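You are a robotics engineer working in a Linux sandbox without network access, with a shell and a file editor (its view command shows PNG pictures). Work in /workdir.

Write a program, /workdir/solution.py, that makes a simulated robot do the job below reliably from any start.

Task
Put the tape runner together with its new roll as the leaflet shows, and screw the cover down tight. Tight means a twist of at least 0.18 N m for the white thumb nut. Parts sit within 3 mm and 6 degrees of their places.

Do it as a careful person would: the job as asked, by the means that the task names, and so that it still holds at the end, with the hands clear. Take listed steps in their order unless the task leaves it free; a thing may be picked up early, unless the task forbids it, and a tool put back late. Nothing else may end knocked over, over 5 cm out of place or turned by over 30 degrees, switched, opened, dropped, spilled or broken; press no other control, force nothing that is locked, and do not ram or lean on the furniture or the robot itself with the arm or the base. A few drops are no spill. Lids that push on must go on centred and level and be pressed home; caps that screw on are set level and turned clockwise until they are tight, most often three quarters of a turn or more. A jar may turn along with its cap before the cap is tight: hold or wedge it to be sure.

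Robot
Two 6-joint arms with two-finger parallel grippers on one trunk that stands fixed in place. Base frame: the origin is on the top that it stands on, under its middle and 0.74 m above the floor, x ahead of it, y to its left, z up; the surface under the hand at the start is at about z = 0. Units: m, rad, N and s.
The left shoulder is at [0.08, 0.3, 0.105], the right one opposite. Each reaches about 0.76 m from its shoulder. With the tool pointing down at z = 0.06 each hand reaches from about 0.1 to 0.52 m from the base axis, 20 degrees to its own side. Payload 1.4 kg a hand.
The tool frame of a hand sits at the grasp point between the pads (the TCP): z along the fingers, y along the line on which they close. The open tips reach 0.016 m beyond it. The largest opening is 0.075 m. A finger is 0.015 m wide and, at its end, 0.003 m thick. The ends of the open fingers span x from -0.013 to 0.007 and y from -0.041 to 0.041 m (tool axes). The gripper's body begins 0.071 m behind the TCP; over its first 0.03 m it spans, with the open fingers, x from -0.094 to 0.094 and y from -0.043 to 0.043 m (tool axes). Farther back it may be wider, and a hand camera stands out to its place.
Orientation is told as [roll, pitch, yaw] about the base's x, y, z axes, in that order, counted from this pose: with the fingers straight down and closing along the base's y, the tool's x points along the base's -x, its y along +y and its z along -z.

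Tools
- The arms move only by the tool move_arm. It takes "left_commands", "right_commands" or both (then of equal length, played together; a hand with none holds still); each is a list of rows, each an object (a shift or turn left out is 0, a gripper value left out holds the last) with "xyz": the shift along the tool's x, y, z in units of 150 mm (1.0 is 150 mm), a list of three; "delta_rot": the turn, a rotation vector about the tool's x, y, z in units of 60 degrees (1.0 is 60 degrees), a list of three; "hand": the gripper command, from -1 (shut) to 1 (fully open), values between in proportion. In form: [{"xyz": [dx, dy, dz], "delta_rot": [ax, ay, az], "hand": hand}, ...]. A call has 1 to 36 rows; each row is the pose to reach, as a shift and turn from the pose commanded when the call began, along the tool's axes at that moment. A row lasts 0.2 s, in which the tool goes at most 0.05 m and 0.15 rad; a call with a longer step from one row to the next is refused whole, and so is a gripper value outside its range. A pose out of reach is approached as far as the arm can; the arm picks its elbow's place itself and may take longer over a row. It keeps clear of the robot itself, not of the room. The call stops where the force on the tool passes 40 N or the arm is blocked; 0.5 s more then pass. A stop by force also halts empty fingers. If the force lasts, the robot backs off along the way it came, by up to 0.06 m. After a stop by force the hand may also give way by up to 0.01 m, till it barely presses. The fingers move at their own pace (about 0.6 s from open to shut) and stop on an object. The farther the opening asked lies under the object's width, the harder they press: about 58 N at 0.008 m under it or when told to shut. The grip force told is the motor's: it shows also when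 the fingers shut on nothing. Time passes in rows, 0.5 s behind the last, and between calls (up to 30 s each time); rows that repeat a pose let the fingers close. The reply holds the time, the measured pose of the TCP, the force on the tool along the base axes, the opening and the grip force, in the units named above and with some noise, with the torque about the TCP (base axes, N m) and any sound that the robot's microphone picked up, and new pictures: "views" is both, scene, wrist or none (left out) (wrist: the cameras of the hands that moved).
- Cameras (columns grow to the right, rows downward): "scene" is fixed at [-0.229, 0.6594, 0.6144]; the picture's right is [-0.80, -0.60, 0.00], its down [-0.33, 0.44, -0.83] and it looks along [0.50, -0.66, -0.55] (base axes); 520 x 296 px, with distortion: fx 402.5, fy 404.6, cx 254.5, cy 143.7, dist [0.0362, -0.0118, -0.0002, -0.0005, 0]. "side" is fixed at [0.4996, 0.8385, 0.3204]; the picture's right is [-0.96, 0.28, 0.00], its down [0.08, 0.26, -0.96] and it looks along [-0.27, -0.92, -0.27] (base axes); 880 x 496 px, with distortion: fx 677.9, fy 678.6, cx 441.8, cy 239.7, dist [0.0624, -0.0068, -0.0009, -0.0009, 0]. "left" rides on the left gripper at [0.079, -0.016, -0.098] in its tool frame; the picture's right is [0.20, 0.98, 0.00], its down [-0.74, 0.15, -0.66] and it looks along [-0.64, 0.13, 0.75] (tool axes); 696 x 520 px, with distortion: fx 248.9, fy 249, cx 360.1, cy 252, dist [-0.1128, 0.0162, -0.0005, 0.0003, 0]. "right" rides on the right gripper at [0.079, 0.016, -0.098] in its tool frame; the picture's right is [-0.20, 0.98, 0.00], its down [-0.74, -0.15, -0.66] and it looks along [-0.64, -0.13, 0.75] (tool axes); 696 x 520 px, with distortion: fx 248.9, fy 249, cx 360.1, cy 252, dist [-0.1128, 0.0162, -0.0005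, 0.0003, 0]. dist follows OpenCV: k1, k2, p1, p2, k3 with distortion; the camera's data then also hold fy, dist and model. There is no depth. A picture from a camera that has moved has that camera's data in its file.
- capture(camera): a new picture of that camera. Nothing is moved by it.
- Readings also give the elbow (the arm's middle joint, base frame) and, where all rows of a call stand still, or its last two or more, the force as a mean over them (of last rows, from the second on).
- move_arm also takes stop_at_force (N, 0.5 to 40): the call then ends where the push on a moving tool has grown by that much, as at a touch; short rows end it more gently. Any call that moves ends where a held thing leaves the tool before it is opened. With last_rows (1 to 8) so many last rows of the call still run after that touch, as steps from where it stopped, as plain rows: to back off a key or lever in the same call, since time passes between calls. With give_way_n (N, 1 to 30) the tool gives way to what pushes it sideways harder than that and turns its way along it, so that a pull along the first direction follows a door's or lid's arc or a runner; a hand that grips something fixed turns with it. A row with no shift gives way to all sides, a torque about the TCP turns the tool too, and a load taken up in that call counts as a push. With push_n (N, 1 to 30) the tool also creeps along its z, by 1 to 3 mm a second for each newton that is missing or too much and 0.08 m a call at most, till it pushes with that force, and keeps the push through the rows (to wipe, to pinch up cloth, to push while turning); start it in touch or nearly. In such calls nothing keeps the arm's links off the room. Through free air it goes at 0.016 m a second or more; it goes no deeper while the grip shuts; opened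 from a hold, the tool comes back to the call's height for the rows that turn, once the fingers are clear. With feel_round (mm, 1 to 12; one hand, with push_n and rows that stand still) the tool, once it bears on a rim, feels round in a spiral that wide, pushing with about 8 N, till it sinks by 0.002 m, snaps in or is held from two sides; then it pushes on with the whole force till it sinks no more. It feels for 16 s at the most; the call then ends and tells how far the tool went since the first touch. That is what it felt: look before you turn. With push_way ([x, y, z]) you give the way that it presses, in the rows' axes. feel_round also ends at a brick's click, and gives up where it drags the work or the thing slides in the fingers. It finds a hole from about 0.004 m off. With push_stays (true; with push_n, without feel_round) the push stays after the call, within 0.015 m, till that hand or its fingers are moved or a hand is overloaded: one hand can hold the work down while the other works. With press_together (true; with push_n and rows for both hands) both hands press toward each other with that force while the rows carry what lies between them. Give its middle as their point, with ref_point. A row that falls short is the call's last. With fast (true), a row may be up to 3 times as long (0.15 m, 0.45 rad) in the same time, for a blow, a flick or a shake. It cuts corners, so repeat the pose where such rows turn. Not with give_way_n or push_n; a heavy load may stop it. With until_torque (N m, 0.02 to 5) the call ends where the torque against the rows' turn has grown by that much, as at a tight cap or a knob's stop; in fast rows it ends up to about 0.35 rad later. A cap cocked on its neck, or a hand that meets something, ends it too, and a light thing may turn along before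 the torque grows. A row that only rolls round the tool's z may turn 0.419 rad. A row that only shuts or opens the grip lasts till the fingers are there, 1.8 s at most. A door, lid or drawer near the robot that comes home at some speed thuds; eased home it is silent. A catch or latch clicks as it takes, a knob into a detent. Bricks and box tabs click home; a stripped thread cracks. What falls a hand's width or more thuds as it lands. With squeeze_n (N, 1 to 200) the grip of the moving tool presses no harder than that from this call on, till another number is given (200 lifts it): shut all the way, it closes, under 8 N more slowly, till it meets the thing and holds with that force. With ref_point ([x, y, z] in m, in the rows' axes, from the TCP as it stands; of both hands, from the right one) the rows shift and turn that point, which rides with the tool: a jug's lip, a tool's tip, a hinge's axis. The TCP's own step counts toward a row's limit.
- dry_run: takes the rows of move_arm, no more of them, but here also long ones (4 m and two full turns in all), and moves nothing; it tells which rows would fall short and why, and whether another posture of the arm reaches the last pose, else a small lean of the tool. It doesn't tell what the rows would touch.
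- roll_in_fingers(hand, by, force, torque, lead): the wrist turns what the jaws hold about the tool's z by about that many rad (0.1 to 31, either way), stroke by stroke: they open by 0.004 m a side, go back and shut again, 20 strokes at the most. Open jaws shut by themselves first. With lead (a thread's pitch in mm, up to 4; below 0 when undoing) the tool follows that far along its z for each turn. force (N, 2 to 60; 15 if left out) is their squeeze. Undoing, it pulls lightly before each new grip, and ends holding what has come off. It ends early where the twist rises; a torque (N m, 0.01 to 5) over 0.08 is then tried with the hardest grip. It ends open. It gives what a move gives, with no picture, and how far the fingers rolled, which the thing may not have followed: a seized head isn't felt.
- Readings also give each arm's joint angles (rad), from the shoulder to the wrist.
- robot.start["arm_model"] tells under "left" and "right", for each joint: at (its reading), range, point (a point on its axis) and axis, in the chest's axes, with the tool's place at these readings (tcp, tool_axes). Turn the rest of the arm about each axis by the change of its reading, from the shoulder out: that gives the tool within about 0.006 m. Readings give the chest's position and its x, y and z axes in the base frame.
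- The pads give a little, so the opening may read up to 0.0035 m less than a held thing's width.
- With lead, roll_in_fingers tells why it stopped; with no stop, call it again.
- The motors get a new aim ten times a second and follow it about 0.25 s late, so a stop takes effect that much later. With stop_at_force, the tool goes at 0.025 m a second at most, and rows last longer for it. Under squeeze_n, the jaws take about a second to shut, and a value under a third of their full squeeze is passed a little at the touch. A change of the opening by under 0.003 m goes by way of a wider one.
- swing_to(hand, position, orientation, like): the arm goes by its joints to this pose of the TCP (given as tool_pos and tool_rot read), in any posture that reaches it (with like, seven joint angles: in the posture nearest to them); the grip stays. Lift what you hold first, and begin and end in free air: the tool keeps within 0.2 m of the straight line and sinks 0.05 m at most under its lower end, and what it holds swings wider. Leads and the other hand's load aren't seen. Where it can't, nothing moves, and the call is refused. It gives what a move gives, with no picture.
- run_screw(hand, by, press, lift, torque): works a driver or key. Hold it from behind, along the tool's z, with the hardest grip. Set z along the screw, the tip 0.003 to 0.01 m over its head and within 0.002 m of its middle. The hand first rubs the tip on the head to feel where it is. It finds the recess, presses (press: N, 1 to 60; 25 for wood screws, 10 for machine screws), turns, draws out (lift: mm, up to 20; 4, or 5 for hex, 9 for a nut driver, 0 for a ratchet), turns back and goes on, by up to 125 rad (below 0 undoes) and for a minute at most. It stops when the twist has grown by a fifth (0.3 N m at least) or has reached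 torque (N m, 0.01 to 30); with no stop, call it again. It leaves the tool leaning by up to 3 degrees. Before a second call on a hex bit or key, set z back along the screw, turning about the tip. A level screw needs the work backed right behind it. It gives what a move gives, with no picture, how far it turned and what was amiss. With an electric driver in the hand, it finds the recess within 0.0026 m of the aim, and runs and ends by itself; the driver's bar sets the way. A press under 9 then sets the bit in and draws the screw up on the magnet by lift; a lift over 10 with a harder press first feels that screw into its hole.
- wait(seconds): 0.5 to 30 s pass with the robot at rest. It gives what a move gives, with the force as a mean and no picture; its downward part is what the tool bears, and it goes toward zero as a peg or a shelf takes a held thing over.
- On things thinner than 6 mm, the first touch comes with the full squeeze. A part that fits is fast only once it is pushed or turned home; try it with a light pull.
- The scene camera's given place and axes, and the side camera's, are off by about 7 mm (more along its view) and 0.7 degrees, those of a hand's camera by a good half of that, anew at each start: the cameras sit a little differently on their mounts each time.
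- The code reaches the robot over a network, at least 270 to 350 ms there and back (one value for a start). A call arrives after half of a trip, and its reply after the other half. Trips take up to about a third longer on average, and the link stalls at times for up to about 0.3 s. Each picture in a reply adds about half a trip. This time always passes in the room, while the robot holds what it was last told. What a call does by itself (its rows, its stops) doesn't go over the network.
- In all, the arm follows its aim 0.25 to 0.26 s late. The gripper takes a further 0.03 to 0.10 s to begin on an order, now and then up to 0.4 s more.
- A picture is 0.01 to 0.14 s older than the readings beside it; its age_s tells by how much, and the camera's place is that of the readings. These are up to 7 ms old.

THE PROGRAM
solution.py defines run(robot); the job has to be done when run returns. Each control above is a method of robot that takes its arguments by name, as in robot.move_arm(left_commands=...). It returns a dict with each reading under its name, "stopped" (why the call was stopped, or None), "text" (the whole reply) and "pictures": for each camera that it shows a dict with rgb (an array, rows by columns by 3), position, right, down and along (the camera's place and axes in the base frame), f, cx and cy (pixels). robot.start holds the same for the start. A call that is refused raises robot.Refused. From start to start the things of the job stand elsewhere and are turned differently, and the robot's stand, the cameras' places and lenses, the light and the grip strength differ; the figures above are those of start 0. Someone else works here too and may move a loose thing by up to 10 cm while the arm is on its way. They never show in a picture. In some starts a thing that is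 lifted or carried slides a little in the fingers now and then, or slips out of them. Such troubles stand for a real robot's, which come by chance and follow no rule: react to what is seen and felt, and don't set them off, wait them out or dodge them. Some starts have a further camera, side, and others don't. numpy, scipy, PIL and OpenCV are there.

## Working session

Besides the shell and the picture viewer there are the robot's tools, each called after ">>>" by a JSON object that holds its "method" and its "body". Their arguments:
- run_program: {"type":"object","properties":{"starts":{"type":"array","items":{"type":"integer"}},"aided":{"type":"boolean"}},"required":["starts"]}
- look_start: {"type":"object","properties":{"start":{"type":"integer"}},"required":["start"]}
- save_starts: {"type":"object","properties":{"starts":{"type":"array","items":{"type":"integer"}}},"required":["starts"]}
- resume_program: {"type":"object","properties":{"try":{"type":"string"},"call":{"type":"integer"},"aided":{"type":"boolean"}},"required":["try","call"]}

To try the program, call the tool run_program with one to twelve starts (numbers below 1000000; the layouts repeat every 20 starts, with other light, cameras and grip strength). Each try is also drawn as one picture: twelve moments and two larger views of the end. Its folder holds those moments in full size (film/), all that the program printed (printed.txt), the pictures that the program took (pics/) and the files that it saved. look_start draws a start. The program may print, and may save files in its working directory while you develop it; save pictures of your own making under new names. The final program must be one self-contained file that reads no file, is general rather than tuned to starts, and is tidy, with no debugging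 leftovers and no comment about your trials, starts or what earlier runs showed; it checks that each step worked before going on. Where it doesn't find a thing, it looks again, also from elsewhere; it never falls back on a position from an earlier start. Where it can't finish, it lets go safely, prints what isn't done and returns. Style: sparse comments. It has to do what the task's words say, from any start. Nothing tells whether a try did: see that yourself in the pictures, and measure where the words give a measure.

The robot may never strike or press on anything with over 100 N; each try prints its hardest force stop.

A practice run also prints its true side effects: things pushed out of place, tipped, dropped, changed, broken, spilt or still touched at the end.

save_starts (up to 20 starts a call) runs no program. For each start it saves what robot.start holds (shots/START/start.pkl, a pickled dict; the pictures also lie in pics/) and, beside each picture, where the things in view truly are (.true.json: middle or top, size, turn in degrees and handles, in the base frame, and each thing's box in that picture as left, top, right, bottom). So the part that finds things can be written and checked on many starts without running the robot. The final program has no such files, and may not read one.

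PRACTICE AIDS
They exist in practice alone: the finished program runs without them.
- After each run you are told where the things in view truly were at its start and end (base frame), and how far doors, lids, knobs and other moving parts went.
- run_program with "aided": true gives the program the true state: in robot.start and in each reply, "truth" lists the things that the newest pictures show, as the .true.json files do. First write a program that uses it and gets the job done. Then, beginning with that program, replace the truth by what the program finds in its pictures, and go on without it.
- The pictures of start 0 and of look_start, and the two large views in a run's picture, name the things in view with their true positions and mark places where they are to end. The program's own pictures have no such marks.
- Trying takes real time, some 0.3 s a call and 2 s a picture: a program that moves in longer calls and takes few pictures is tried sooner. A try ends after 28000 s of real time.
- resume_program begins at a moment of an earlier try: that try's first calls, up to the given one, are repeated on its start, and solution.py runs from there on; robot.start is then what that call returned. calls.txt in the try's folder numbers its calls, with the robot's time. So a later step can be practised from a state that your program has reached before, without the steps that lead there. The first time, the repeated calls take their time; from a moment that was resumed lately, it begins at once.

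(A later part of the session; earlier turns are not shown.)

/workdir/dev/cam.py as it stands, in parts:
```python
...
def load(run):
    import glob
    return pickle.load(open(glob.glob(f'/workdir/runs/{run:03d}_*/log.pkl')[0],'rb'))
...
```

```bash
cd /workdir; cat src/f_world.py src/g_plan.py
```

```text
# ---------------------------------------------------------------- the scene

BOARD = 8 * MM
CELL = 2.5 * MM
GROUND = np.stack(np.meshgrid(np.arange(0.04, 0.68, CELL), np.arange(-0.56, 0.68, CELL), indexing="ij"), -1)
LEAFLET = Solid(prism([(172, -270), (172, 270), (380, -270), (380, 270)], 0).tolist()
                + box((362, 380), (-270, 270), (265,)).tolist())
COLUMNS = [Solid(prism(ring(62, (30, 0), 12), 0, 600))] + [
    Solid(prism(ring(55, (60, y), 12), 0, 150)) for y in (-300, 300)]
FIT_FLOOR = doubt(0.12 * MM, 0.15 * DEG)


def stencil(mark, yaw, slant):
    """Positive where a mark, seen at a slant, covers its mid plane, and negative round that."""
    mark = mark @ rot(UP * yaw).T
    outline = (mark[:, :2] + np.outer(mark[:, 2] - mark[:, 2].mean(), slant)) / CELL
    half = int(np.abs(outline).max()) + 6
    corners = cv2.convexHull(np.round((outline[:, ::-1] + half) * 16).astype(np.int32))
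    inside = cv2.fillConvexPoly(np.zeros((2 * half + 1,) * 2, np.float32), corners, 1, shift=4)
    band = cv2.dilate(inside, cv2.getStructuringElement(cv2.MORPH_ELLIPSE, (9, 9))) - inside
    return inside / inside.sum() - band / band.sum()


class Scene:
    """What is known of the hands and the things, kept up from the hands' pictures."""

    def __init__(self, robot):
        self.robot, self.filter = robot, Filter()
        self.hands = [Hand(robot, side, self.filter) for side in ("left", "right")]
        self.board = Thing("board", project_board(), self.filter)
        self.things = [Thing(name, shape, self.filter) for name, shape in (
            ("cover", runner_cover()), ("case", runner_case()),
            ("large wheel", wheel(32, 12, blue)), ("small wheel", wheel(18, 8, yellow)),
            ("tape roll", tape_roll()), ("spool", tube(15, 8.6, 15, red, leaving(red), 10)),
            ("guide roller", tube(7, 3.6, 20, green, leaving(green), 14)),
            ("nose roller", tube(9, 3.6, 20, black, dark_edge, 14)), ("thumb nut", thumb_nut()))]
        self.cover, self.case, self.nut = self.things[0], self.things[1], self.things[-1]

    def fixtures(self):
        return [(self.board.pose, LEAFLET)] + [(np.eye(4), column) for column in COLUMNS]

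    def overhang(self, X):
        """How far points lie outside the board's outline."""
        return (np.abs(apply(inv(self.board.pose), X)[..., :2]) - self.board.shape.mark[0, :2]).max(-1)

    def blockers(self, hand, but=None, pose=None):
        pose = hand.pose if pose is None else pose
        solids = [(T, solid, 1.2 * MM) for T, solid in hand.solids(pose)]
        for other in self.hands:
            if other is not hand:
                solids += [(T, solid, 8 * MM) for T, solid in other.solids() + [(other.pose, CAMERA)]]
        for thing in self.things:
            if thing.known and thing is not but:
                inside = thing is self.case and but is not self.board
                solids += [(T, solid, 0.7 * MM) for T, solid in thing.solids()[2 * inside:]]
        if but is not None and but is not self.board and but.known and self.overhang(but.middle) > 0:
            solids += [(T, solid, 0) for T, solid in self.board.solids()]
        back = inv(pose @ hand.mount)
        return [(back @ T, solid, margin) for T, solid, margin in solids]

    def fit(self, hand, view, thing, T, covariance):
        blockers = self.blockers(hand, thing)
        return Fit(view, inv(hand.pose @ hand.mount) @ T, covariance + FIT_FLOOR,
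                   lambda T: trace_shape(view, T, thing.shape, blockers), thing.shape.noise)

    def relation(self, hand, thing):
        return thing.jacobian() - carry(inv(hand.pose) @ thing.pose) @ hand.jacobian()

    def measure(self, hand, view, thing, slack=0.0):
        return self.fit(hand, view, thing, thing.pose, self.filter.project(self.relation(hand, thing)) + slack)

    def accept(self, hand, thing, fit):
        self.filter.fuse(self.relation(hand, thing), fit.info, fit.pull, FIT_FLOOR)
        if thing.parent is None and not thing.resting:
            self.rest(thing)

    def rest(self, thing):
        """Takes in that a thing stands or lies flat, where nothing speaks against it."""
        T, J, shape = thing.pose, thing.jacobian(), thing.shape
        R, lying = T[:3, :3], shape.reversible and abs(T[2, 2]) < 0.5
        lean = np.r_[R[:2] @ J[3:]]
        error = rotvec(between(R[:, 2], UP))[:2]
        if lying:
            across = unit(cross(R[:, 2], UP))
            lean, error = (across @ R @ J[3:])[None], np.array([-np.arcsin(R[2, 2])])
        over = self.overhang(apply(T, shape.corners))
        most = 2.5 * np.sqrt(np.trace(self.filter.project(lean))) + norm(error)
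        if over.min() < 5 * MM and over.max() > -5 * MM and most > 0.4 * BOARD / shape.radius:
            return
        height = (shape.radius if lying else shape.middle[2]) - thing.middle[2]
        rise = (R[2] @ carry(shift(*shape.middle))[:3] @ J)[None]
        floors = [0.0] * int(over.max() > -5 * MM) + [BOARD] * int(over.min() < 5 * MM)
        if len(floors) == 2 and self.filter.project(rise)[0, 0] > (1.5 * MM) ** 2:
            return
        floor = min(floors, key=lambda z: abs(z + height))
        thing.resting = self.filter.assume(np.vstack([lean, rise]), np.r_[error, floor + height],
                                           np.r_[np.full(len(error), 0.15 * DEG), 0.2 * MM], 16)

    def ground_colours(self, hand, view, height):
        """The picture laid out on a level plane, and where it shows that plane."""
        X = np.dstack([GROUND, np.full(GROUND.shape[:2], height)])
        seen = apply(inv(hand.pose @ hand.mount), X)
        shown = view.shows(seen) & (norm(seen, axis=2) < 0.5)
        shown[shown] = ~hidden(seen[shown], self.blockers(hand)[:6])
        if self.board.known:
            local = apply(inv(self.board.pose), X)
            shown &= (local[..., 0] < 0.19) | (np.abs(local[..., 1]) > 0.27)
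        return view.colours(view.pixels(seen)), shown

    def candidates(self, hand, view, thing):
        """Poses at which a picture has the thing's mark."""
        shape, eye = thing.shape, (hand.pose @ hand.mount)[:3, 3]
        height = shape.mark[:, 2].mean() + BOARD / 2
        colours, shown = self.ground_colours(hand, view, height)
        tint = ((shape.tint(colours) - 0.5 * (not shape.round)) * shown).astype(np.float32)
        if shape.round:
            scores = cv2.filter2D(tint, -1, stencil(shape.mark, 0, (0, 0))) * shown
        else:
            scores = cv2.blur(tint, (25, 25))
        for other in self.things:
            if other.known and other is not thing and other.shape.round == shape.round and other.parent is None:
                scores[norm(GROUND - other.middle[:2], axis=2) < max(other.shape.radius * 0.7, 0.015)] = 0
        found = []
        while len(found) < 4 and scores.max() > 0.08:
            place = GROUND[np.unravel_index(scores.argmax(), scores.shape)]
            near = norm(GROUND - place, axis=2) < 1.5 * shape.radius
            scores[near] = 0
            if shape.round:
                found.append(shift(*place, BOARD / 2))
                continue
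            slant, matches = (place - eye[:2]) / (eye[2] - height), []
            for yaw in np.arange(36) * 10 * DEG:
                match = cv2.filter2D(tint, -1, stencil(shape.mark, yaw, slant)) * near
                place = GROUND[np.unravel_index(match.argmax(), match.shape)]
                matches.append((match.max(), yaw, frame(rot(UP * yaw), np.r_[place, BOARD / 2])))
            best = max(matches, key=first)
            flipped = max((m for m in matches if np.cos(m[1] - best[1]) < 0), key=first)
            found += [best[2], flipped[2]]
        return found

    def postures(self, hand, view, thing, T, thorough):
        """The best fit of a thing near T: upright, leaning or lying."""
        shape, best = thing.shape, None
        leans = [(0, 0)]
        if shape.reversible and shape.radius < 0.02:
            leans += [(90, a) for a in range(0, 180, 30)]
        if shape.round:
            leans += [(lean, a + 30 * k) for k, lean in enumerate((22, 45)) for a in range(0, 360, 60)]
        middle = shift(*shape.middle)
        covariance = doubt(6 * MM, [0.15, 0.15, 0.02] if shape.round else [0.06, 0.06, 0.08], inv(middle))
        for lean, azimuth in leans:
            guess = T @ middle @ frame(rot(UP * azimuth * DEG) @ rot([lean * DEG, 0, 0])) @ inv(middle)
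            fit = self.fit(hand, view, thing, guess, covariance)
            fit.merit = fit.score * fit.quality * (1 - 0.004 * fit.surprise) * (1 - 0.05 * (0 < lean < 90))
            fit.merit *= fit.groups / shape.groups
            if best is None or fit.merit > best.merit:
                best = fit
            if best.quality < 0.15 or best.quality > 0.85 and not thorough:
                break
        return best

    def detect(self, hand, view, thing, places=None, thorough=False):
        """Seeks a thing afresh in a picture."""
        places = self.candidates(hand, view, thing) if places is None else places
        fits = [self.postures(hand, view, thing, T, thorough) for T in places]
        fits = [f for f in fits if f.quality > 0.65 and f.merit > 0.35 and f.share > 0.45 and f.surprise < 30
                and f.groups == thing.shape.groups]
        if not fits:
            return False
        best = max(fits, key=lambda fit: fit.merit)
        T = hand.pose @ hand.mount @ best.T
        if thing.shape.reversible and T[2, 2] < 0:
            T = T @ frame(rot([np.pi, 0, 0]), 2 * thing.shape.middle)
        thing.put(None, T, spread(10 * MM, [0.2, 0.2, 0.02] if thing.shape.round else 0.1))
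        fit = self.fit(hand, view, thing, T, doubt(0.3 * MM, 0.01))
        if fit.count:
            self.accept(hand, thing, fit)
        return True

    def track(self, hand, view, thing, wanted):
        """Measures a known thing in a picture. Returns whether the picture shows it."""
        fit = self.measure(hand, view, thing)
        if fit.count < 15 or fit.share < (0.03 if thing is self.board else 0.2 if wanted else 0.5):
            return False
        good = fit.quality > 0.6 and fit.surprise < 25
        if thing is not self.board and not (good and fit.quality > 0.8 and fit.surprise < 12):
            slack = doubt(4 * MM, [0.12, 0.12, 0] if thing.shape.round else 0.06, shift(*-thing.shape.middle))
            if thing.parent in self.hands:
                slack = doubt([4 * MM, 0, 4 * MM], [0, 0.12, 0], shift(*-PINCH) @ thing.local)
            loose = self.measure(hand, view, thing, slack)
            if loose.quality > max(0.6, fit.quality + 0.1 * good) and (wanted or loose.share > 0.8):
                thing.loosen(slack)
                fit, good = loose, True
        if good:
            self.accept(hand, thing, fit)
        elif thing is not self.board and thing.parent is None and fit.share > 0.75:
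            if wanted or fit.quality < 0.25:
                good = self.detect(hand, view, thing)
                thing.known = good or fit.quality > 0.25
        return good

    def study(self, hand, view, wanted=(), seek=False):
        """Takes in a picture and returns the things that it shows."""
        seen = set()
        self.track(hand, view, self.board, False)
        for thing in sorted(self.things, key=lambda thing: thing in wanted):
            if thing.known:
                shown = self.track(hand, view, thing, thing in wanted)
            else:
                shown = (seek or thing in wanted) and self.detect(hand, view, thing)
            if shown:
                seen.add(thing)
        return seen

    def picture(self, hand):
        return View(self.robot.capture(camera=hand.side)["pictures"][hand.side])

    def look(self, hand, *wanted):
        """Takes a picture and tells whether it shows all the wanted things."""
        return self.study(hand, self.picture(hand), wanted) >= set(wanted)

    def find_board(self, shots):
        votes = np.zeros(GROUND.shape[:2], np.float32)
        for hand, reply, view in shots:
            hand.read(reply)
            colours, shown = self.ground_colours(hand, view, BOARD)
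            votes += (wood(colours) - 0.4) * shown
        size = tuple(int(2 * half / CELL) for half in self.board.shape.mark[0, 1::-1])
        scores = cv2.blur(np.clip(votes, -0.4, 0.6), size, borderType=cv2.BORDER_CONSTANT)
        place = GROUND[np.unravel_index(scores.argmax(), scores.shape)]
        self.board.put(None, shift(*place), spread([0.012, 0.012, 1e-5], [1e-5, 1e-5, 2 * DEG]))
        self.board.resting = True
        return scores.max() > 0.15


# ---------------------------------------------------------------- planning

class Setback(Exception):
    """A step went wrong in a way that calls for a new look and a new plan."""


class Obstacles:
    def __init__(self, solids):
        self.solids = [solid for _, solid in solids]
        self.backs = [inv(T) for T, _ in solids]
        corners = [apply(T, solid.corners) for T, solid in solids]
        self.low = np.array([c.min(0) for c in corners]) - 0.025
        self.high = np.array([c.max(0) for c in corners]) + 0.025

    def gap(self, X):
        """The least distance of points from the table and the solids, up to 25 mm."""
        gap = min(X[:, 2].min(), 0.025)
        for i in np.flatnonzero(((self.low < X.max(0)) & (self.high > X.min(0))).all(1)):
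            near = X[X[:, 2] < self.high[i, 2]]
            near = near[((near > self.low[i]) & (near < self.high[i])).all(1)]
            if len(near):
                gap = min(gap, self.solids[i].depth(apply(self.backs[i], near)).min())
        return gap


def grasp(shape, yaw, pitch, back=0.0):
    """The tool's pose in a thing's frame."""
    return frame(tool_axes(yaw, pitch), shape.grip) @ shift(*-PINCH) @ shift(z=-back)


def spun(T, yaw, about):
    return shift(*about) @ frame(rot(UP * yaw)) @ shift(*-about) @ T


def lifted(T, height):
    return shift(z=height) @ T


def gape(shape):
    return min(shape.width + 0.016, OPEN)


class Planner(Scene):
    def obstacles(self, hand, *ignored, others=True):
        solids = self.fixtures() + self.board.solids()
        for thing in self.things:
            if thing.known and thing not in ignored and thing is not hand.load:
                solids += thing.solids()
        for other in self.hands:
            if others and other is not hand:
                solids += other.solids() + [(other.pose, CAMERA)]
        return Obstacles(solids)

    def cloud(self, hand, opening=None):
        cloud = hand_cloud(max(hand.opening, opening or 0))
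        return np.vstack([cloud, apply(hand.load.local, hand.load.shape.cloud)]) if hand.load else cloud

    def route(self, hand, goal, opening=None):
        """Up, across and down, as low as is clear."""
        obstacles, cloud = self.obstacles(hand), self.cloud(hand, opening)
        start, best = hand.pose, (0.002, None)
        for height in np.arange(min(start[2, 3], goal[2, 3]), 0.22, 0.008):
            up, over = hand.raised(start, height), hand.raised(goal, height)
            if up is None or over is None:
                break
            across = hand.arc(up, over)
            checked = [T for a, b in zip([up] + across, across) for T in straight(a, b, 0.015)]
            gap = min(obstacles.gap(apply(T, cloud)) for T in [up, over])
            if gap > best[0]:
                gap = min([gap] + [obstacles.gap(apply(T, cloud)) for T in checked])
            if gap > best[0]:
                rise = [] if up is start else straight(start, up, 0.015) + [up]
                sink = [] if over is goal else [over] + straight(over, goal)
                best = gap, rise + across + sink
            if gap > 0.013:
                break
        return best[1]

    def strain(self, hand, *poses):
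        """How awkward it is for an arm to be at these poses."""
        worst = 0.0
        for T in poses:
            q, slack = hand.joints(T)
            if slack < 0.07:
                return np.inf
            worst = max(worst, 0.06 / slack + 0.1 * q[5] ** 2 + 0.5 * np.cos(q[4]) ** 2)
        return worst

    def access(self, hand, obstacles, cloud, T, rise):
        """The cost of bringing the fingers to T and of rising from there."""
        cost = self.strain(hand, T, lifted(T, rise), T @ shift(z=-0.03))
        for pose in (T, T @ shift(z=-0.015), T @ shift(z=-0.03)):
            if cost < np.inf:
                gap = obstacles.gap(apply(pose, cloud))
                cost += np.inf if gap < 1.8 * MM else 0.5 * MM / gap
        return cost

    def pitches(self, thing):
        """The leans of the tool against a thing's axis that are worth a try, in degrees."""
        if tilt(thing.pose) < 12 * DEG:
            return (0, -8, -16, -24, -32)
        return (20, 10, 0, -8, -16, -24, -32, -42, -52, -62, -70, -90, -105)

    def pickups(self, hand, thing):
        """Ways to take hold of a thing, as (cost, grasp), one for each that is held alike."""
        shape, T = thing.shape, thing.pose
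        obstacles, cloud = self.obstacles(hand, thing, others=False), hand_cloud(gape(shape))
        own = Obstacles([(lifted(pose, 1), solid) for pose, solid in thing.solids()])
        yaws = np.arange(24) * 15 * DEG
        if thing is self.cover:
            yaws = yaws[::12]
        elif shape.round:
            yaws = yaws + heading(T[2, :2])
        found = {}
        for pitch in self.pitches(thing):
            for k, yaw in enumerate(yaws):
                for back in (0, 2 * MM, 4 * MM):
                    G = grasp(shape, yaw, pitch * DEG, back)
                    if abs((T @ G)[2, 1]) > 0.4 or self.strain(hand, T @ G) == np.inf:
                        break
                    cost = self.access(hand, obstacles, cloud, T @ G, 0.025)
                    if cost < np.inf and own.gap(apply(lifted(T @ G, 1), cloud)) > 1.8 * MM:
                        cost += abs(pitch) / 30 + back / (5 * MM) + abs((T @ G)[2, 1])
                        key = (pitch, back) if shape.round else (pitch, k)
                        found[key] = min(found.get(key, (np.inf,)), (cost, G), key=first)
                        if not shape.round:
                            break
        return sorted(found.values(), key=first)

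    def placing(self, hand, thing, G, target, rise, obstacles, bound=np.inf):
        """The best (cost, pose) in which a thing so held can be brought to a target."""
        cloud = hand_cloud(min(thing.shape.width + 0.01, OPEN))
        centre = apply(target, thing.shape.middle)
        poses = [target]
        if thing.shape.round and tilt(target) < 15 * DEG:
            poses = [target @ frame(rot(UP * k * 15 * DEG)) for k in range(24)]
        elif thing.shape.round:
            poses = [spun(target, k * 15 * DEG, centre) for k in range(24)]
        best = (bound, None)
        for least, T in sorted(((self.strain(hand, T @ G, lifted(T @ G, rise)), T) for T in poses), key=first):
            if least >= best[0]:
                break
            best = min(best, (self.access(hand, obstacles, cloud, T @ G, rise), T), key=first)
        return best

    def transfer(self, thing, targets, rise, pickups=None):
        """The best (cost, hand, grasp) to bring a thing to one of the (cost, pose) targets."""
        best = (np.inf, None, None, None)
        for hand in self.hands:
            obstacles = self.obstacles(hand, thing, others=False)
            for cost, G in pickups[hand] if pickups else self.pickups(hand, thing):
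                for extra, target in targets:
                    if cost + extra < best[0]:
                        aim = target(G) if callable(target) else target
                        more, T = self.placing(hand, thing, G, aim, rise, obstacles, best[0] - cost - extra)
                        if T is not None:
                            best = (cost + extra + more, hand, G, T)
        return best

    def spacing(self, thing, T, others):
        """How far a thing at T would be from each of the others, seen from above."""
        outline = cv2.convexHull(apply(T, thing.shape.corners)[:, :2].astype(np.float32))
        return [-max(cv2.pointPolygonTest(outline, point, True) for point in points) for points in others]

    def outlines(self, things):
        hulls = [cv2.convexHull(apply(t.pose, t.shape.corners)[:, :2].astype(np.float32))[:, 0] for t in things]
        rings = [np.vstack([np.linspace(a, b, int(norm(b - a) / 0.015) + 1, False)
                            for a, b in zip(hull, np.roll(hull, -1, 0))]) for hull in hulls]
        return [[tuple(map(float, point)) for point in r[::1 + len(r) // 30]] + [tuple(map(float, r.mean(0)))]
                for r in rings]

    def laid(self, thing, R, place):
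        """The pose of a thing turned by R whose middle is over that place, or None on an edge."""
        T = frame(R, np.r_[place, 0] - R @ thing.shape.middle)
        corners = apply(T, thing.shape.corners)
        over, local = self.overhang(corners), apply(inv(self.board.pose), corners)
        if local[:, 0].max() > 0.12 or over.min() < 0.015 and over.max() > -0.008:
            return None
        return lifted(T, BOARD * (over.max() < 0) - corners[:, 2].min())

    def viewpoints(self, thing, tried):
        """Poses from which a hand's camera would see a thing well, best first."""
        point, options = thing.middle, []
        near = 0.125 + thing.shape.radius
        for hand in self.hands:
            radial = heading(point - hand.arm.waist)
            for turn, pitch, farther, off in product((0, 35, -35, 70, -70, 105, -105), (0, -15, -30, -45),
                                                     (0, 0.04, 0.09), (14, 24)):
                R = tool_axes(radial + turn * DEG, pitch * DEG)
                way = R @ [-np.sin(off * DEG), 0, np.cos(off * DEG)]
                T = frame(R, point - (near + farther) * way - R @ hand.mount[:3, 3])
                cost = self.strain(hand, T) + (off - pitch) / 30 + farther / 0.06 + 2 * norm(T[:3, 3] - hand.pose[:3, 3])
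                cost += sum(3 * np.exp(-(norm(way - old) / 0.35) ** 2) for old in tried)
                if cost < np.inf and not hand.load:
                    options.append((cost, hand, T, way))
        found = []
        for cost, hand, T, way in sorted(options, key=first)[:60]:
            if self.obstacles(hand, others=False).gap(apply(T, self.cloud(hand))) > 0.013:
                seen = inv(T @ hand.mount) @ thing.pose
                share = trace_shape(hand.lens, seen, thing.shape, self.blockers(hand, thing, T))[1]
                found.append((cost + 6 * (1 - share), hand, T, way))
                if cost > min(found, key=first)[0]:
                    break
        return sorted(found, key=first)
```

```bash
cd /workdir; cat dev/lib.py dev/rec.py dev/build.sh dev/x5.py dev/t_survey.py dev/ed.py; cat runs/007_start20/calls.txt | head -30; ls runs/007_start20; cat runs/007_start20/printed.txt | head -50
```

```text
import glob,pickle,os
for _f in sorted(glob.glob('/workdir/src/[a-y]_*.py')): exec(compile(open(_f).read(),_f,'exec'))
def load(run,start=None):
    return pickle.load(open(glob.glob(f'/workdir/runs/{run:03d}_start{"*" if start is None else start}/log.pkl')[0],'rb'))
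def save(im,n='/tmp/a.png'): cv2.imwrite(n,np.ascontiguousarray(np.clip(im,0,255).astype(np.uint8)[...,::-1]))
def zoom(a,s): return cv2.resize(a,None,fx=s,fy=s,interpolation=cv2.INTER_CUBIC)
def tile(ims,n):
    h=max(i.shape[0] for i in ims);w=max(i.shape[1] for i in ims)
    ims=[np.pad(i,((0,h-i.shape[0]),(0,w-i.shape[1]),(0,0))) for i in ims]
    while len(ims)%n: ims.append(ims[0]*0)
    return np.vstack([np.hstack(ims[i:i+n]) for i in range(0,len(ims),n)])
def crop(v,traces,size=300,label='',pad=8):
    p=np.vstack([t.uv for t in traces]);c=(p.min(0)+p.max(0))/2;r=(p.max(0)-p.min(0)).max()/2+pad;s=size/2/r
    M=np.array([[-s,0,size/2+s*c[0]],[0,-s,size/2+s*c[1]]])
    im=np.clip(cv2.warpAffine(v.image,M,(size,size),flags=cv2.INTER_CUBIC),0,255).astype(np.uint8)
    for t in traces:
        off,w=v.find_edges(t.uv,t.normal,1.5,t.rule)
        for u,o,ww in zip(t.uv,off,w):
            cv2.circle(im,tuple(((M@np.r_[u,1])*16).astype(int)),16,((0,255,0) if t.telling else (0,255,255)) if ww>0 and abs(o)<.6 else (255,0,0),-1,cv2.LINE_AA,4)
    cv2.putText(im,label,(2,12),0,.42,(0,0,0),3);cv2.putText(im,label,(2,12),0,.42,(255,255,255));return im
def pic(p): return {**p,'rgb':cv2.imdecode(np.frombuffer(p['rgb'],np.uint8),1)} if isinstance(p['rgb'],bytes) else p
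class Stub:
    def __init__(s,start): s.start=start
NAMES={'cover':'runner cover','case':'runner case','large wheel':'large','small wheel':'small','tape roll':'new tape','spool':'red','guide roller':'green','nose roller':'black','thumb nut':'nut','board':'board'}
def tru(truth,name):
    t=[x for x in truth if NAMES[name] in x['name']];return t[0] if t else None
def overlay(sc,hand,view,things=None,s=1):
    im=np.clip(zoom(view.image,s),0,255).astype(np.uint8)
    for t in things or [sc.board]+sc.things:
        if not t.known: continue
        for tr in trace_shape(view,inv(hand.pose@hand.mount)@t.pose,t.shape,sc.blockers(hand,t))[0]:
            off,w=view.find_edges(tr.uv,tr.normal,1.5,tr.rule)
            for u,o,ww in zip(tr.uv,off,w):
                cv2.circle(im,tuple((((u+.5)*s-.5)*16).astype(int)),12,((0,255,0) if tr.telling else (0,255,255)) if ww>0 and abs(o)<.8 else (255,0,0),-1,cv2.LINE_AA,4)
    return np.ascontiguousarray(im[::-1,::-1])


# ---- dev recorder
import pickle as _pickle, traceback as _tb, time as _time
class _Rec:
    def __init__(s, robot):
        s._r=robot; s.start=robot.start; s.Refused=robot.Refused; s.log=[('start',{},s._strip(robot.start))]; s.n=0
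    def _strip(s, r):
        r=dict(r)
        if r.get('pictures'):
            r['pictures']={k:{**p,'rgb':cv2.imencode('.png',p['rgb'])[1].tobytes()} for k,p in r['pictures'].items() if k in('left','right')}
        return r
    def __getattr__(s, name):
        if name.startswith('_'): raise AttributeError(name)
        f=getattr(s._r,name)
        def call(**kw):
            r=f(**kw); s.n+=1; s.log.append((name,kw,s._strip(r))); return r
        return call
_run=run
def run(robot):
    global REC
    REC=rec=_Rec(robot); t=_time.process_time()
    try: _run(rec)
    except Exception: _tb.print_exc(file=__import__('sys').stdout)
    print('calls',rec.n,'pics',sum(1 for l in rec.log if l[0]=='capture'),'cpu',round(_time.process_time()-t))
    _pickle.dump(rec.log,open('log.pkl','wb'))
#!/bin/bash
# build.sh            -> final ; build.sh dev [extra.py] -> with recorder
cd /workdir
if [ -z "$1" ]; then cat src/[a-z]_*.py > solution.py; else shift; cat src/[a-z]_*.py "$@" dev/rec.py > solution.py; fi
python -m py_compile solution.py && wc -l solution.py
def run(robot):
    F=Filter()
    for side in ('left','right'):
        h=Hand(robot,side,F);m=h.mirror
        for x,y,z,yaw,pitch in ((.29,.10,.14,-45,-5),(.25,.42,.14,25,-5),(.2,.29,.14,-10,0)):
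            T=frame(tool_axes(m*yaw*DEG,pitch*DEG),(x,m*y,z))
            if not h.reaches(T): print('no',x,y,h.joints(T));continue
            h.follow(h.arc(h.pose,T),rest=2);robot.capture(camera=side)
from lib import *
import sys,json,time
np.set_printoptions(precision=1,suppress=True,linewidth=200)
def one(s,verbose=False,use=(0,2)):
    l=load(7,s);st=dict(l[0][2]);sc=Scene(Stub(st));shots=[];t0=time.time()
    T=json.load(open(f'/workdir/shots/{s%20}/pics/000_scene.true.json'))['things']
    for k,h in enumerate(sc.hands):
        v=View(pic(st['pictures'][h.side]));h.calibrate(v)
        own=[(h,l[1+6*k+2*i][2],View(pic(l[2+6*k+2*i][2]['pictures'][h.side]))) for i in use]
        shots+=own[:1]+[(h,st,v)]+own[1:]
    ok=sc.find_board(shots);ims=[]
    sc.hands[1].read(st)
    for h,r,v in shots:
        h.read(r);seen=sc.study(h,v,seek=True)
        if verbose: ims.append(overlay(sc,h,v));print([t.name for t in seen])
    d={t.name:t.middle-tru(T,t.name)['centre'] for t in sc.things+[sc.board] if t.known}
    m=np.median(list(d.values()),0);m[2]=0
    print(s,ok,'%.0fs'%(time.time()-t0),(m*1000)[:2],'|'.join(f"{t.name[:5]} "+(f"{norm(d[t.name][:2]-m[:2])*1000:.0f},{d[t.name][2]*1000:.0f} t{tilt(t.pose)/DEG:.0f}/{tru(T,t.name)['tilt']}{'r'*t.resting}" if t.known else '---') for t in sc.things+[sc.board]))
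    if verbose: save(tile(ims,3))
if len(sys.argv)>1: one(int(sys.argv[1]),True)
else:
    for s in (24,29,35,31,34,27,28,21,36,33,20,26): one(s)
def edit(f,*pairs):
    s=open('/workdir/src/'+f).read()
    for a,b in zip(pairs[::2],pairs[1::2]):
        assert a in s,(f,a)
        s=s.replace(a,b)
    open('/workdir/src/'+f,'w').write(s)
def between(f,a,b,new):
    s=open('/workdir/src/'+f).read();i=s.index(a);j=s.index(b,i) if b else len(s)
    open('/workdir/src/'+f,'w').write(s[:i]+new+s[j:])
1 3.0 s move_arm
2 3.3 s capture
3 7.7 s move_arm
4 8.0 s capture
5 10.9 s move_arm
6 11.2 s capture
7 14.0 s move_arm
8 14.3 s capture
9 17.4 s move_arm
10 17.7 s capture
11 20.3 s move_arm
12 20.6 s capture
calls.txt
film.png
log.pkl
printed.txt
solution.py
calls 12 pics 6 cpu 0
```

```bash
cd /workdir/dev; export OMP_NUM_THREADS=1; time python t_survey.py; python - <<'E'
import json
print(json.dumps(json.load(open('/workdir/shots/0/pics/000_scene.true.json')))[:3500])
E
```

```text
24 True 6s [-1.6 -0.2] cover 1,-1 t0/0r|case 1,-1 t0/0r|large 2,-0 t0/0r|small 1,-0 t0/0r|tape  3,-1 t12/12|spool 3,-1 t0/0r|guide 1,-0 t0/0r|nose  2,-0 t90/90r|thumb 2,1 t49/50|board 1,-0 t0/0r
29 True 8s [ 1.7 -3.8] cover 1,-1 t0/0r|case 2,-2 t2/0|large 1,-0 t0/0r|small 0,-1 t0/0r|tape  1,-0 t0/0r|spool 0,-1 t0/0r|guide 1,-0 t0/0r|nose  0,0 t0/0r|thumb 3,-1 t25/38|board 0,-0 t0/0r
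35 True 10s [-2.8 -0.8] cover 1,-0 t0/0r|case 1,0 t8/8|large 3,-1 t0/0r|small 1,-0 t0/0r|tape  0,-1 t0/0r|spool 2,-0 t0/0r|guide 0,0 t0/0r|nose  1,-0 t90/90r|thumb 3,-2 t36/38|board 1,-0 t0/0r
31 True 6s [-2.3  1.6] cover 2,-0 t0/0r|case 1,-0 t0/0r|large 1,-0 t0/0r|small ---|tape  1,-1 t0/0r|spool 3,-1 t0/0r|guide 0,-0 t0/0r|nose  2,0 t90/90r|thumb 2,0 t0/0r|board 1,-0 t0/0r
34 True 9s [-4.6 -3.3] cover 2,-0 t0/0r|case 1,-1 t1/0|large 1,-0 t0/0r|small 2,-0 t0/0r|tape  4,-1 t0/0r|spool 2,-1 t0/0r|guide 2,-0 t90/90r|nose  0,-0 t0/0r|thumb 3,0 t0/0r|board 0,0 t0/0r
27 True 13s [-0.1  1.1] cover 4,-1 t0/0r|case 1,-1 t0/0r|large 7,0 t8/8|small 6,2 t19/18|tape  5,-1 t0/0r|spool 7,1 t22/22|guide 3,-0 t0/0r|nose  7,8 t5/0|thumb 5,1 t0/0r|board 1,-0 t0/0r
28 True 8s [ 4.4 -2.8] cover 1,-1 t5/5|case 1,-1 t5/5|large 1,0 t14/14|small 0,-0 t0/0r|tape  1,-0 t0/0r|spool 1,-0 t0/0r|guide 1,-0 t0/0r|nose  1,-0 t0/0r|thumb 1,-0 t0/0r|board 0,-0 t0/0r
21 True 6s [ 5.8 -2.3] cover 2,-0 t0/0r|case 2,-3 t7/9|large 2,-0 t0/0r|small 1,-0 t0/0r|tape  1,-1 t0/0r|spool 1,-1 t0/0r|guide 1,-0 t0/0r|nose  0,-0 t0/0r|thumb 4,-0 t0/0r|board 0,-0 t0/0r
36 True 7s [-1.9  2.2] cover 2,-1 t0/0r|case 1,-1 t4/4|large 1,1 t11/11|small 1,-0 t0/0r|tape  0,-1 t0/0r|spool 1,-0 t0/0r|guide 1,-2 t10/0|nose  2,0 t0/0r|thumb 185,-6 t9/0|board 1,-0 t0/0r
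33 True 14s [ 0.1 -3.3] cover 6,-0 t0/0r|case 2,-1 t0/0r|large 5,-0 t0/0r|small 5,-1 t0/0r|tape  4,-0 t12/12|spool 7,-1 t0/0r|guide 3,-0 t0/0r|nose  2,-0 t0/0r|thumb 2,0 t0/0r|board 1,-0 t0/0r
20 True 8s [-1.5  0.6] cover 1,-1 t0/0r|case 0,-1 t0/0r|large 1,-0 t0/0r|small 1,-0 t0/0r|tape  1,-1 t0/0r|spool 0,-1 t0/0r|guide 1,0 t0/0r|nose  0,-0 t0/0r|thumb 1,-1 t10/0|board 1,0 t0/0r
26 True 9s [ 3.6 -5.3] cover 3,-1 t0/0r|case 1,-1 t4/4|large 2,-0 t0/0r|small 2,-0 t0/0r|tape  2,-0 t0/0r|spool 1,-1 t0/0r|guide 1,-0 t0/0r|nose  0,-0 t0/0r|thumb 1,-0 t0/0r|board 1,-0 t0/0r
{"time_s": 0.0, "things": [{"name": "tape runner case", "centre": [0.28, 0.048, 0.033], "size": [0.175, 0.088, 0.049], "yaw": -90.0, "tilt": 0, "foot_top_z": [0.008, 0.057], "box": [231, 146, 273, 185]}, {"name": "large drive wheel", "centre": [0.424, 0.046, 0.021], "size": [0.064, 0.064, 0.025], "yaw": -133.0, "tilt": 0, "foot_top_z": [0.008, 0.033]}, {"name": "small drive wheel", "centre": [0.459, 0.333, 0.021], "size": [0.036, 0.036, 0.025], "yaw": -79.0, "tilt": 0, "foot_top_z": [0.008, 0.033], "box": [89, 191, 108, 207]}, {"name": "new tape roll", "centre": [0.21, 0.296, 0.016], "size": [0.054, 0.054, 0.015], "yaw": 146.0, "tilt": 0, "foot_top_z": [0.008, 0.023], "box": [176, 230, 206, 257]}, {"name": "red winding spool", "centre": [0.384, 0.203, 0.016], "size": [0.03, 0.03, 0.015], "yaw": -56.0, "tilt": 0, "foot_top_z": [0.008, 0.023], "box": [160, 176, 174, 190]}, {"name": "black nose roller", "centre": [0.195, -0.03, 0.018], "size": [0.018, 0.018, 0.02], "yaw": 76.0, "tilt": 0, "foot_top_z": [0.008, 0.028], "box": [288, 160, 295, 171]}, {"name": "green guide roller", "centre": [0.16, -0.185, 0.01], "size": [0.014, 0.014, 0.02], "yaw": -94.0, "tilt": 0, "foot_top_z": [0.0, 0.02], "box": [332, 141, 337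, 151]}, {"name": "tape runner cover", "centre": [0.366, -0.196, 0.031], "size": [0.175, 0.088, 0.045], "yaw": -122.0, "tilt": 0, "foot_top_z": [0.008, 0.053], "box": [246, 103, 303, 128]}, {"name": "white thumb nut", "centre": [0.229, -0.09, 0.015], "size": [0.028, 0.028, 0.014], "yaw": 99.0, "tilt": 0, "foot_top_z": [0.008, 0.022], "box": [288, 146, 299, 155]}, {"name": "runner project board", "centre": [0.32, 0.04, 0.004], "size": [0.6, 0.29, 0.008], "yaw": -90.0, "tilt": 0, "foot_top_z": [0.0, 0.008], "box": [99, 104, 343, 271]}, {"name": "leaflet", "centre": [0.586, 0.045, 0.133], "size": [0.42, 0.193, 0.265], "yaw": -90.0, "tilt": 0, "foot_top_z": [0.0, 0.265], "box": [68, 17, 235, 181]}]}
real	1m44.995s
user	1m44.056s
sys	0m0.345s
```

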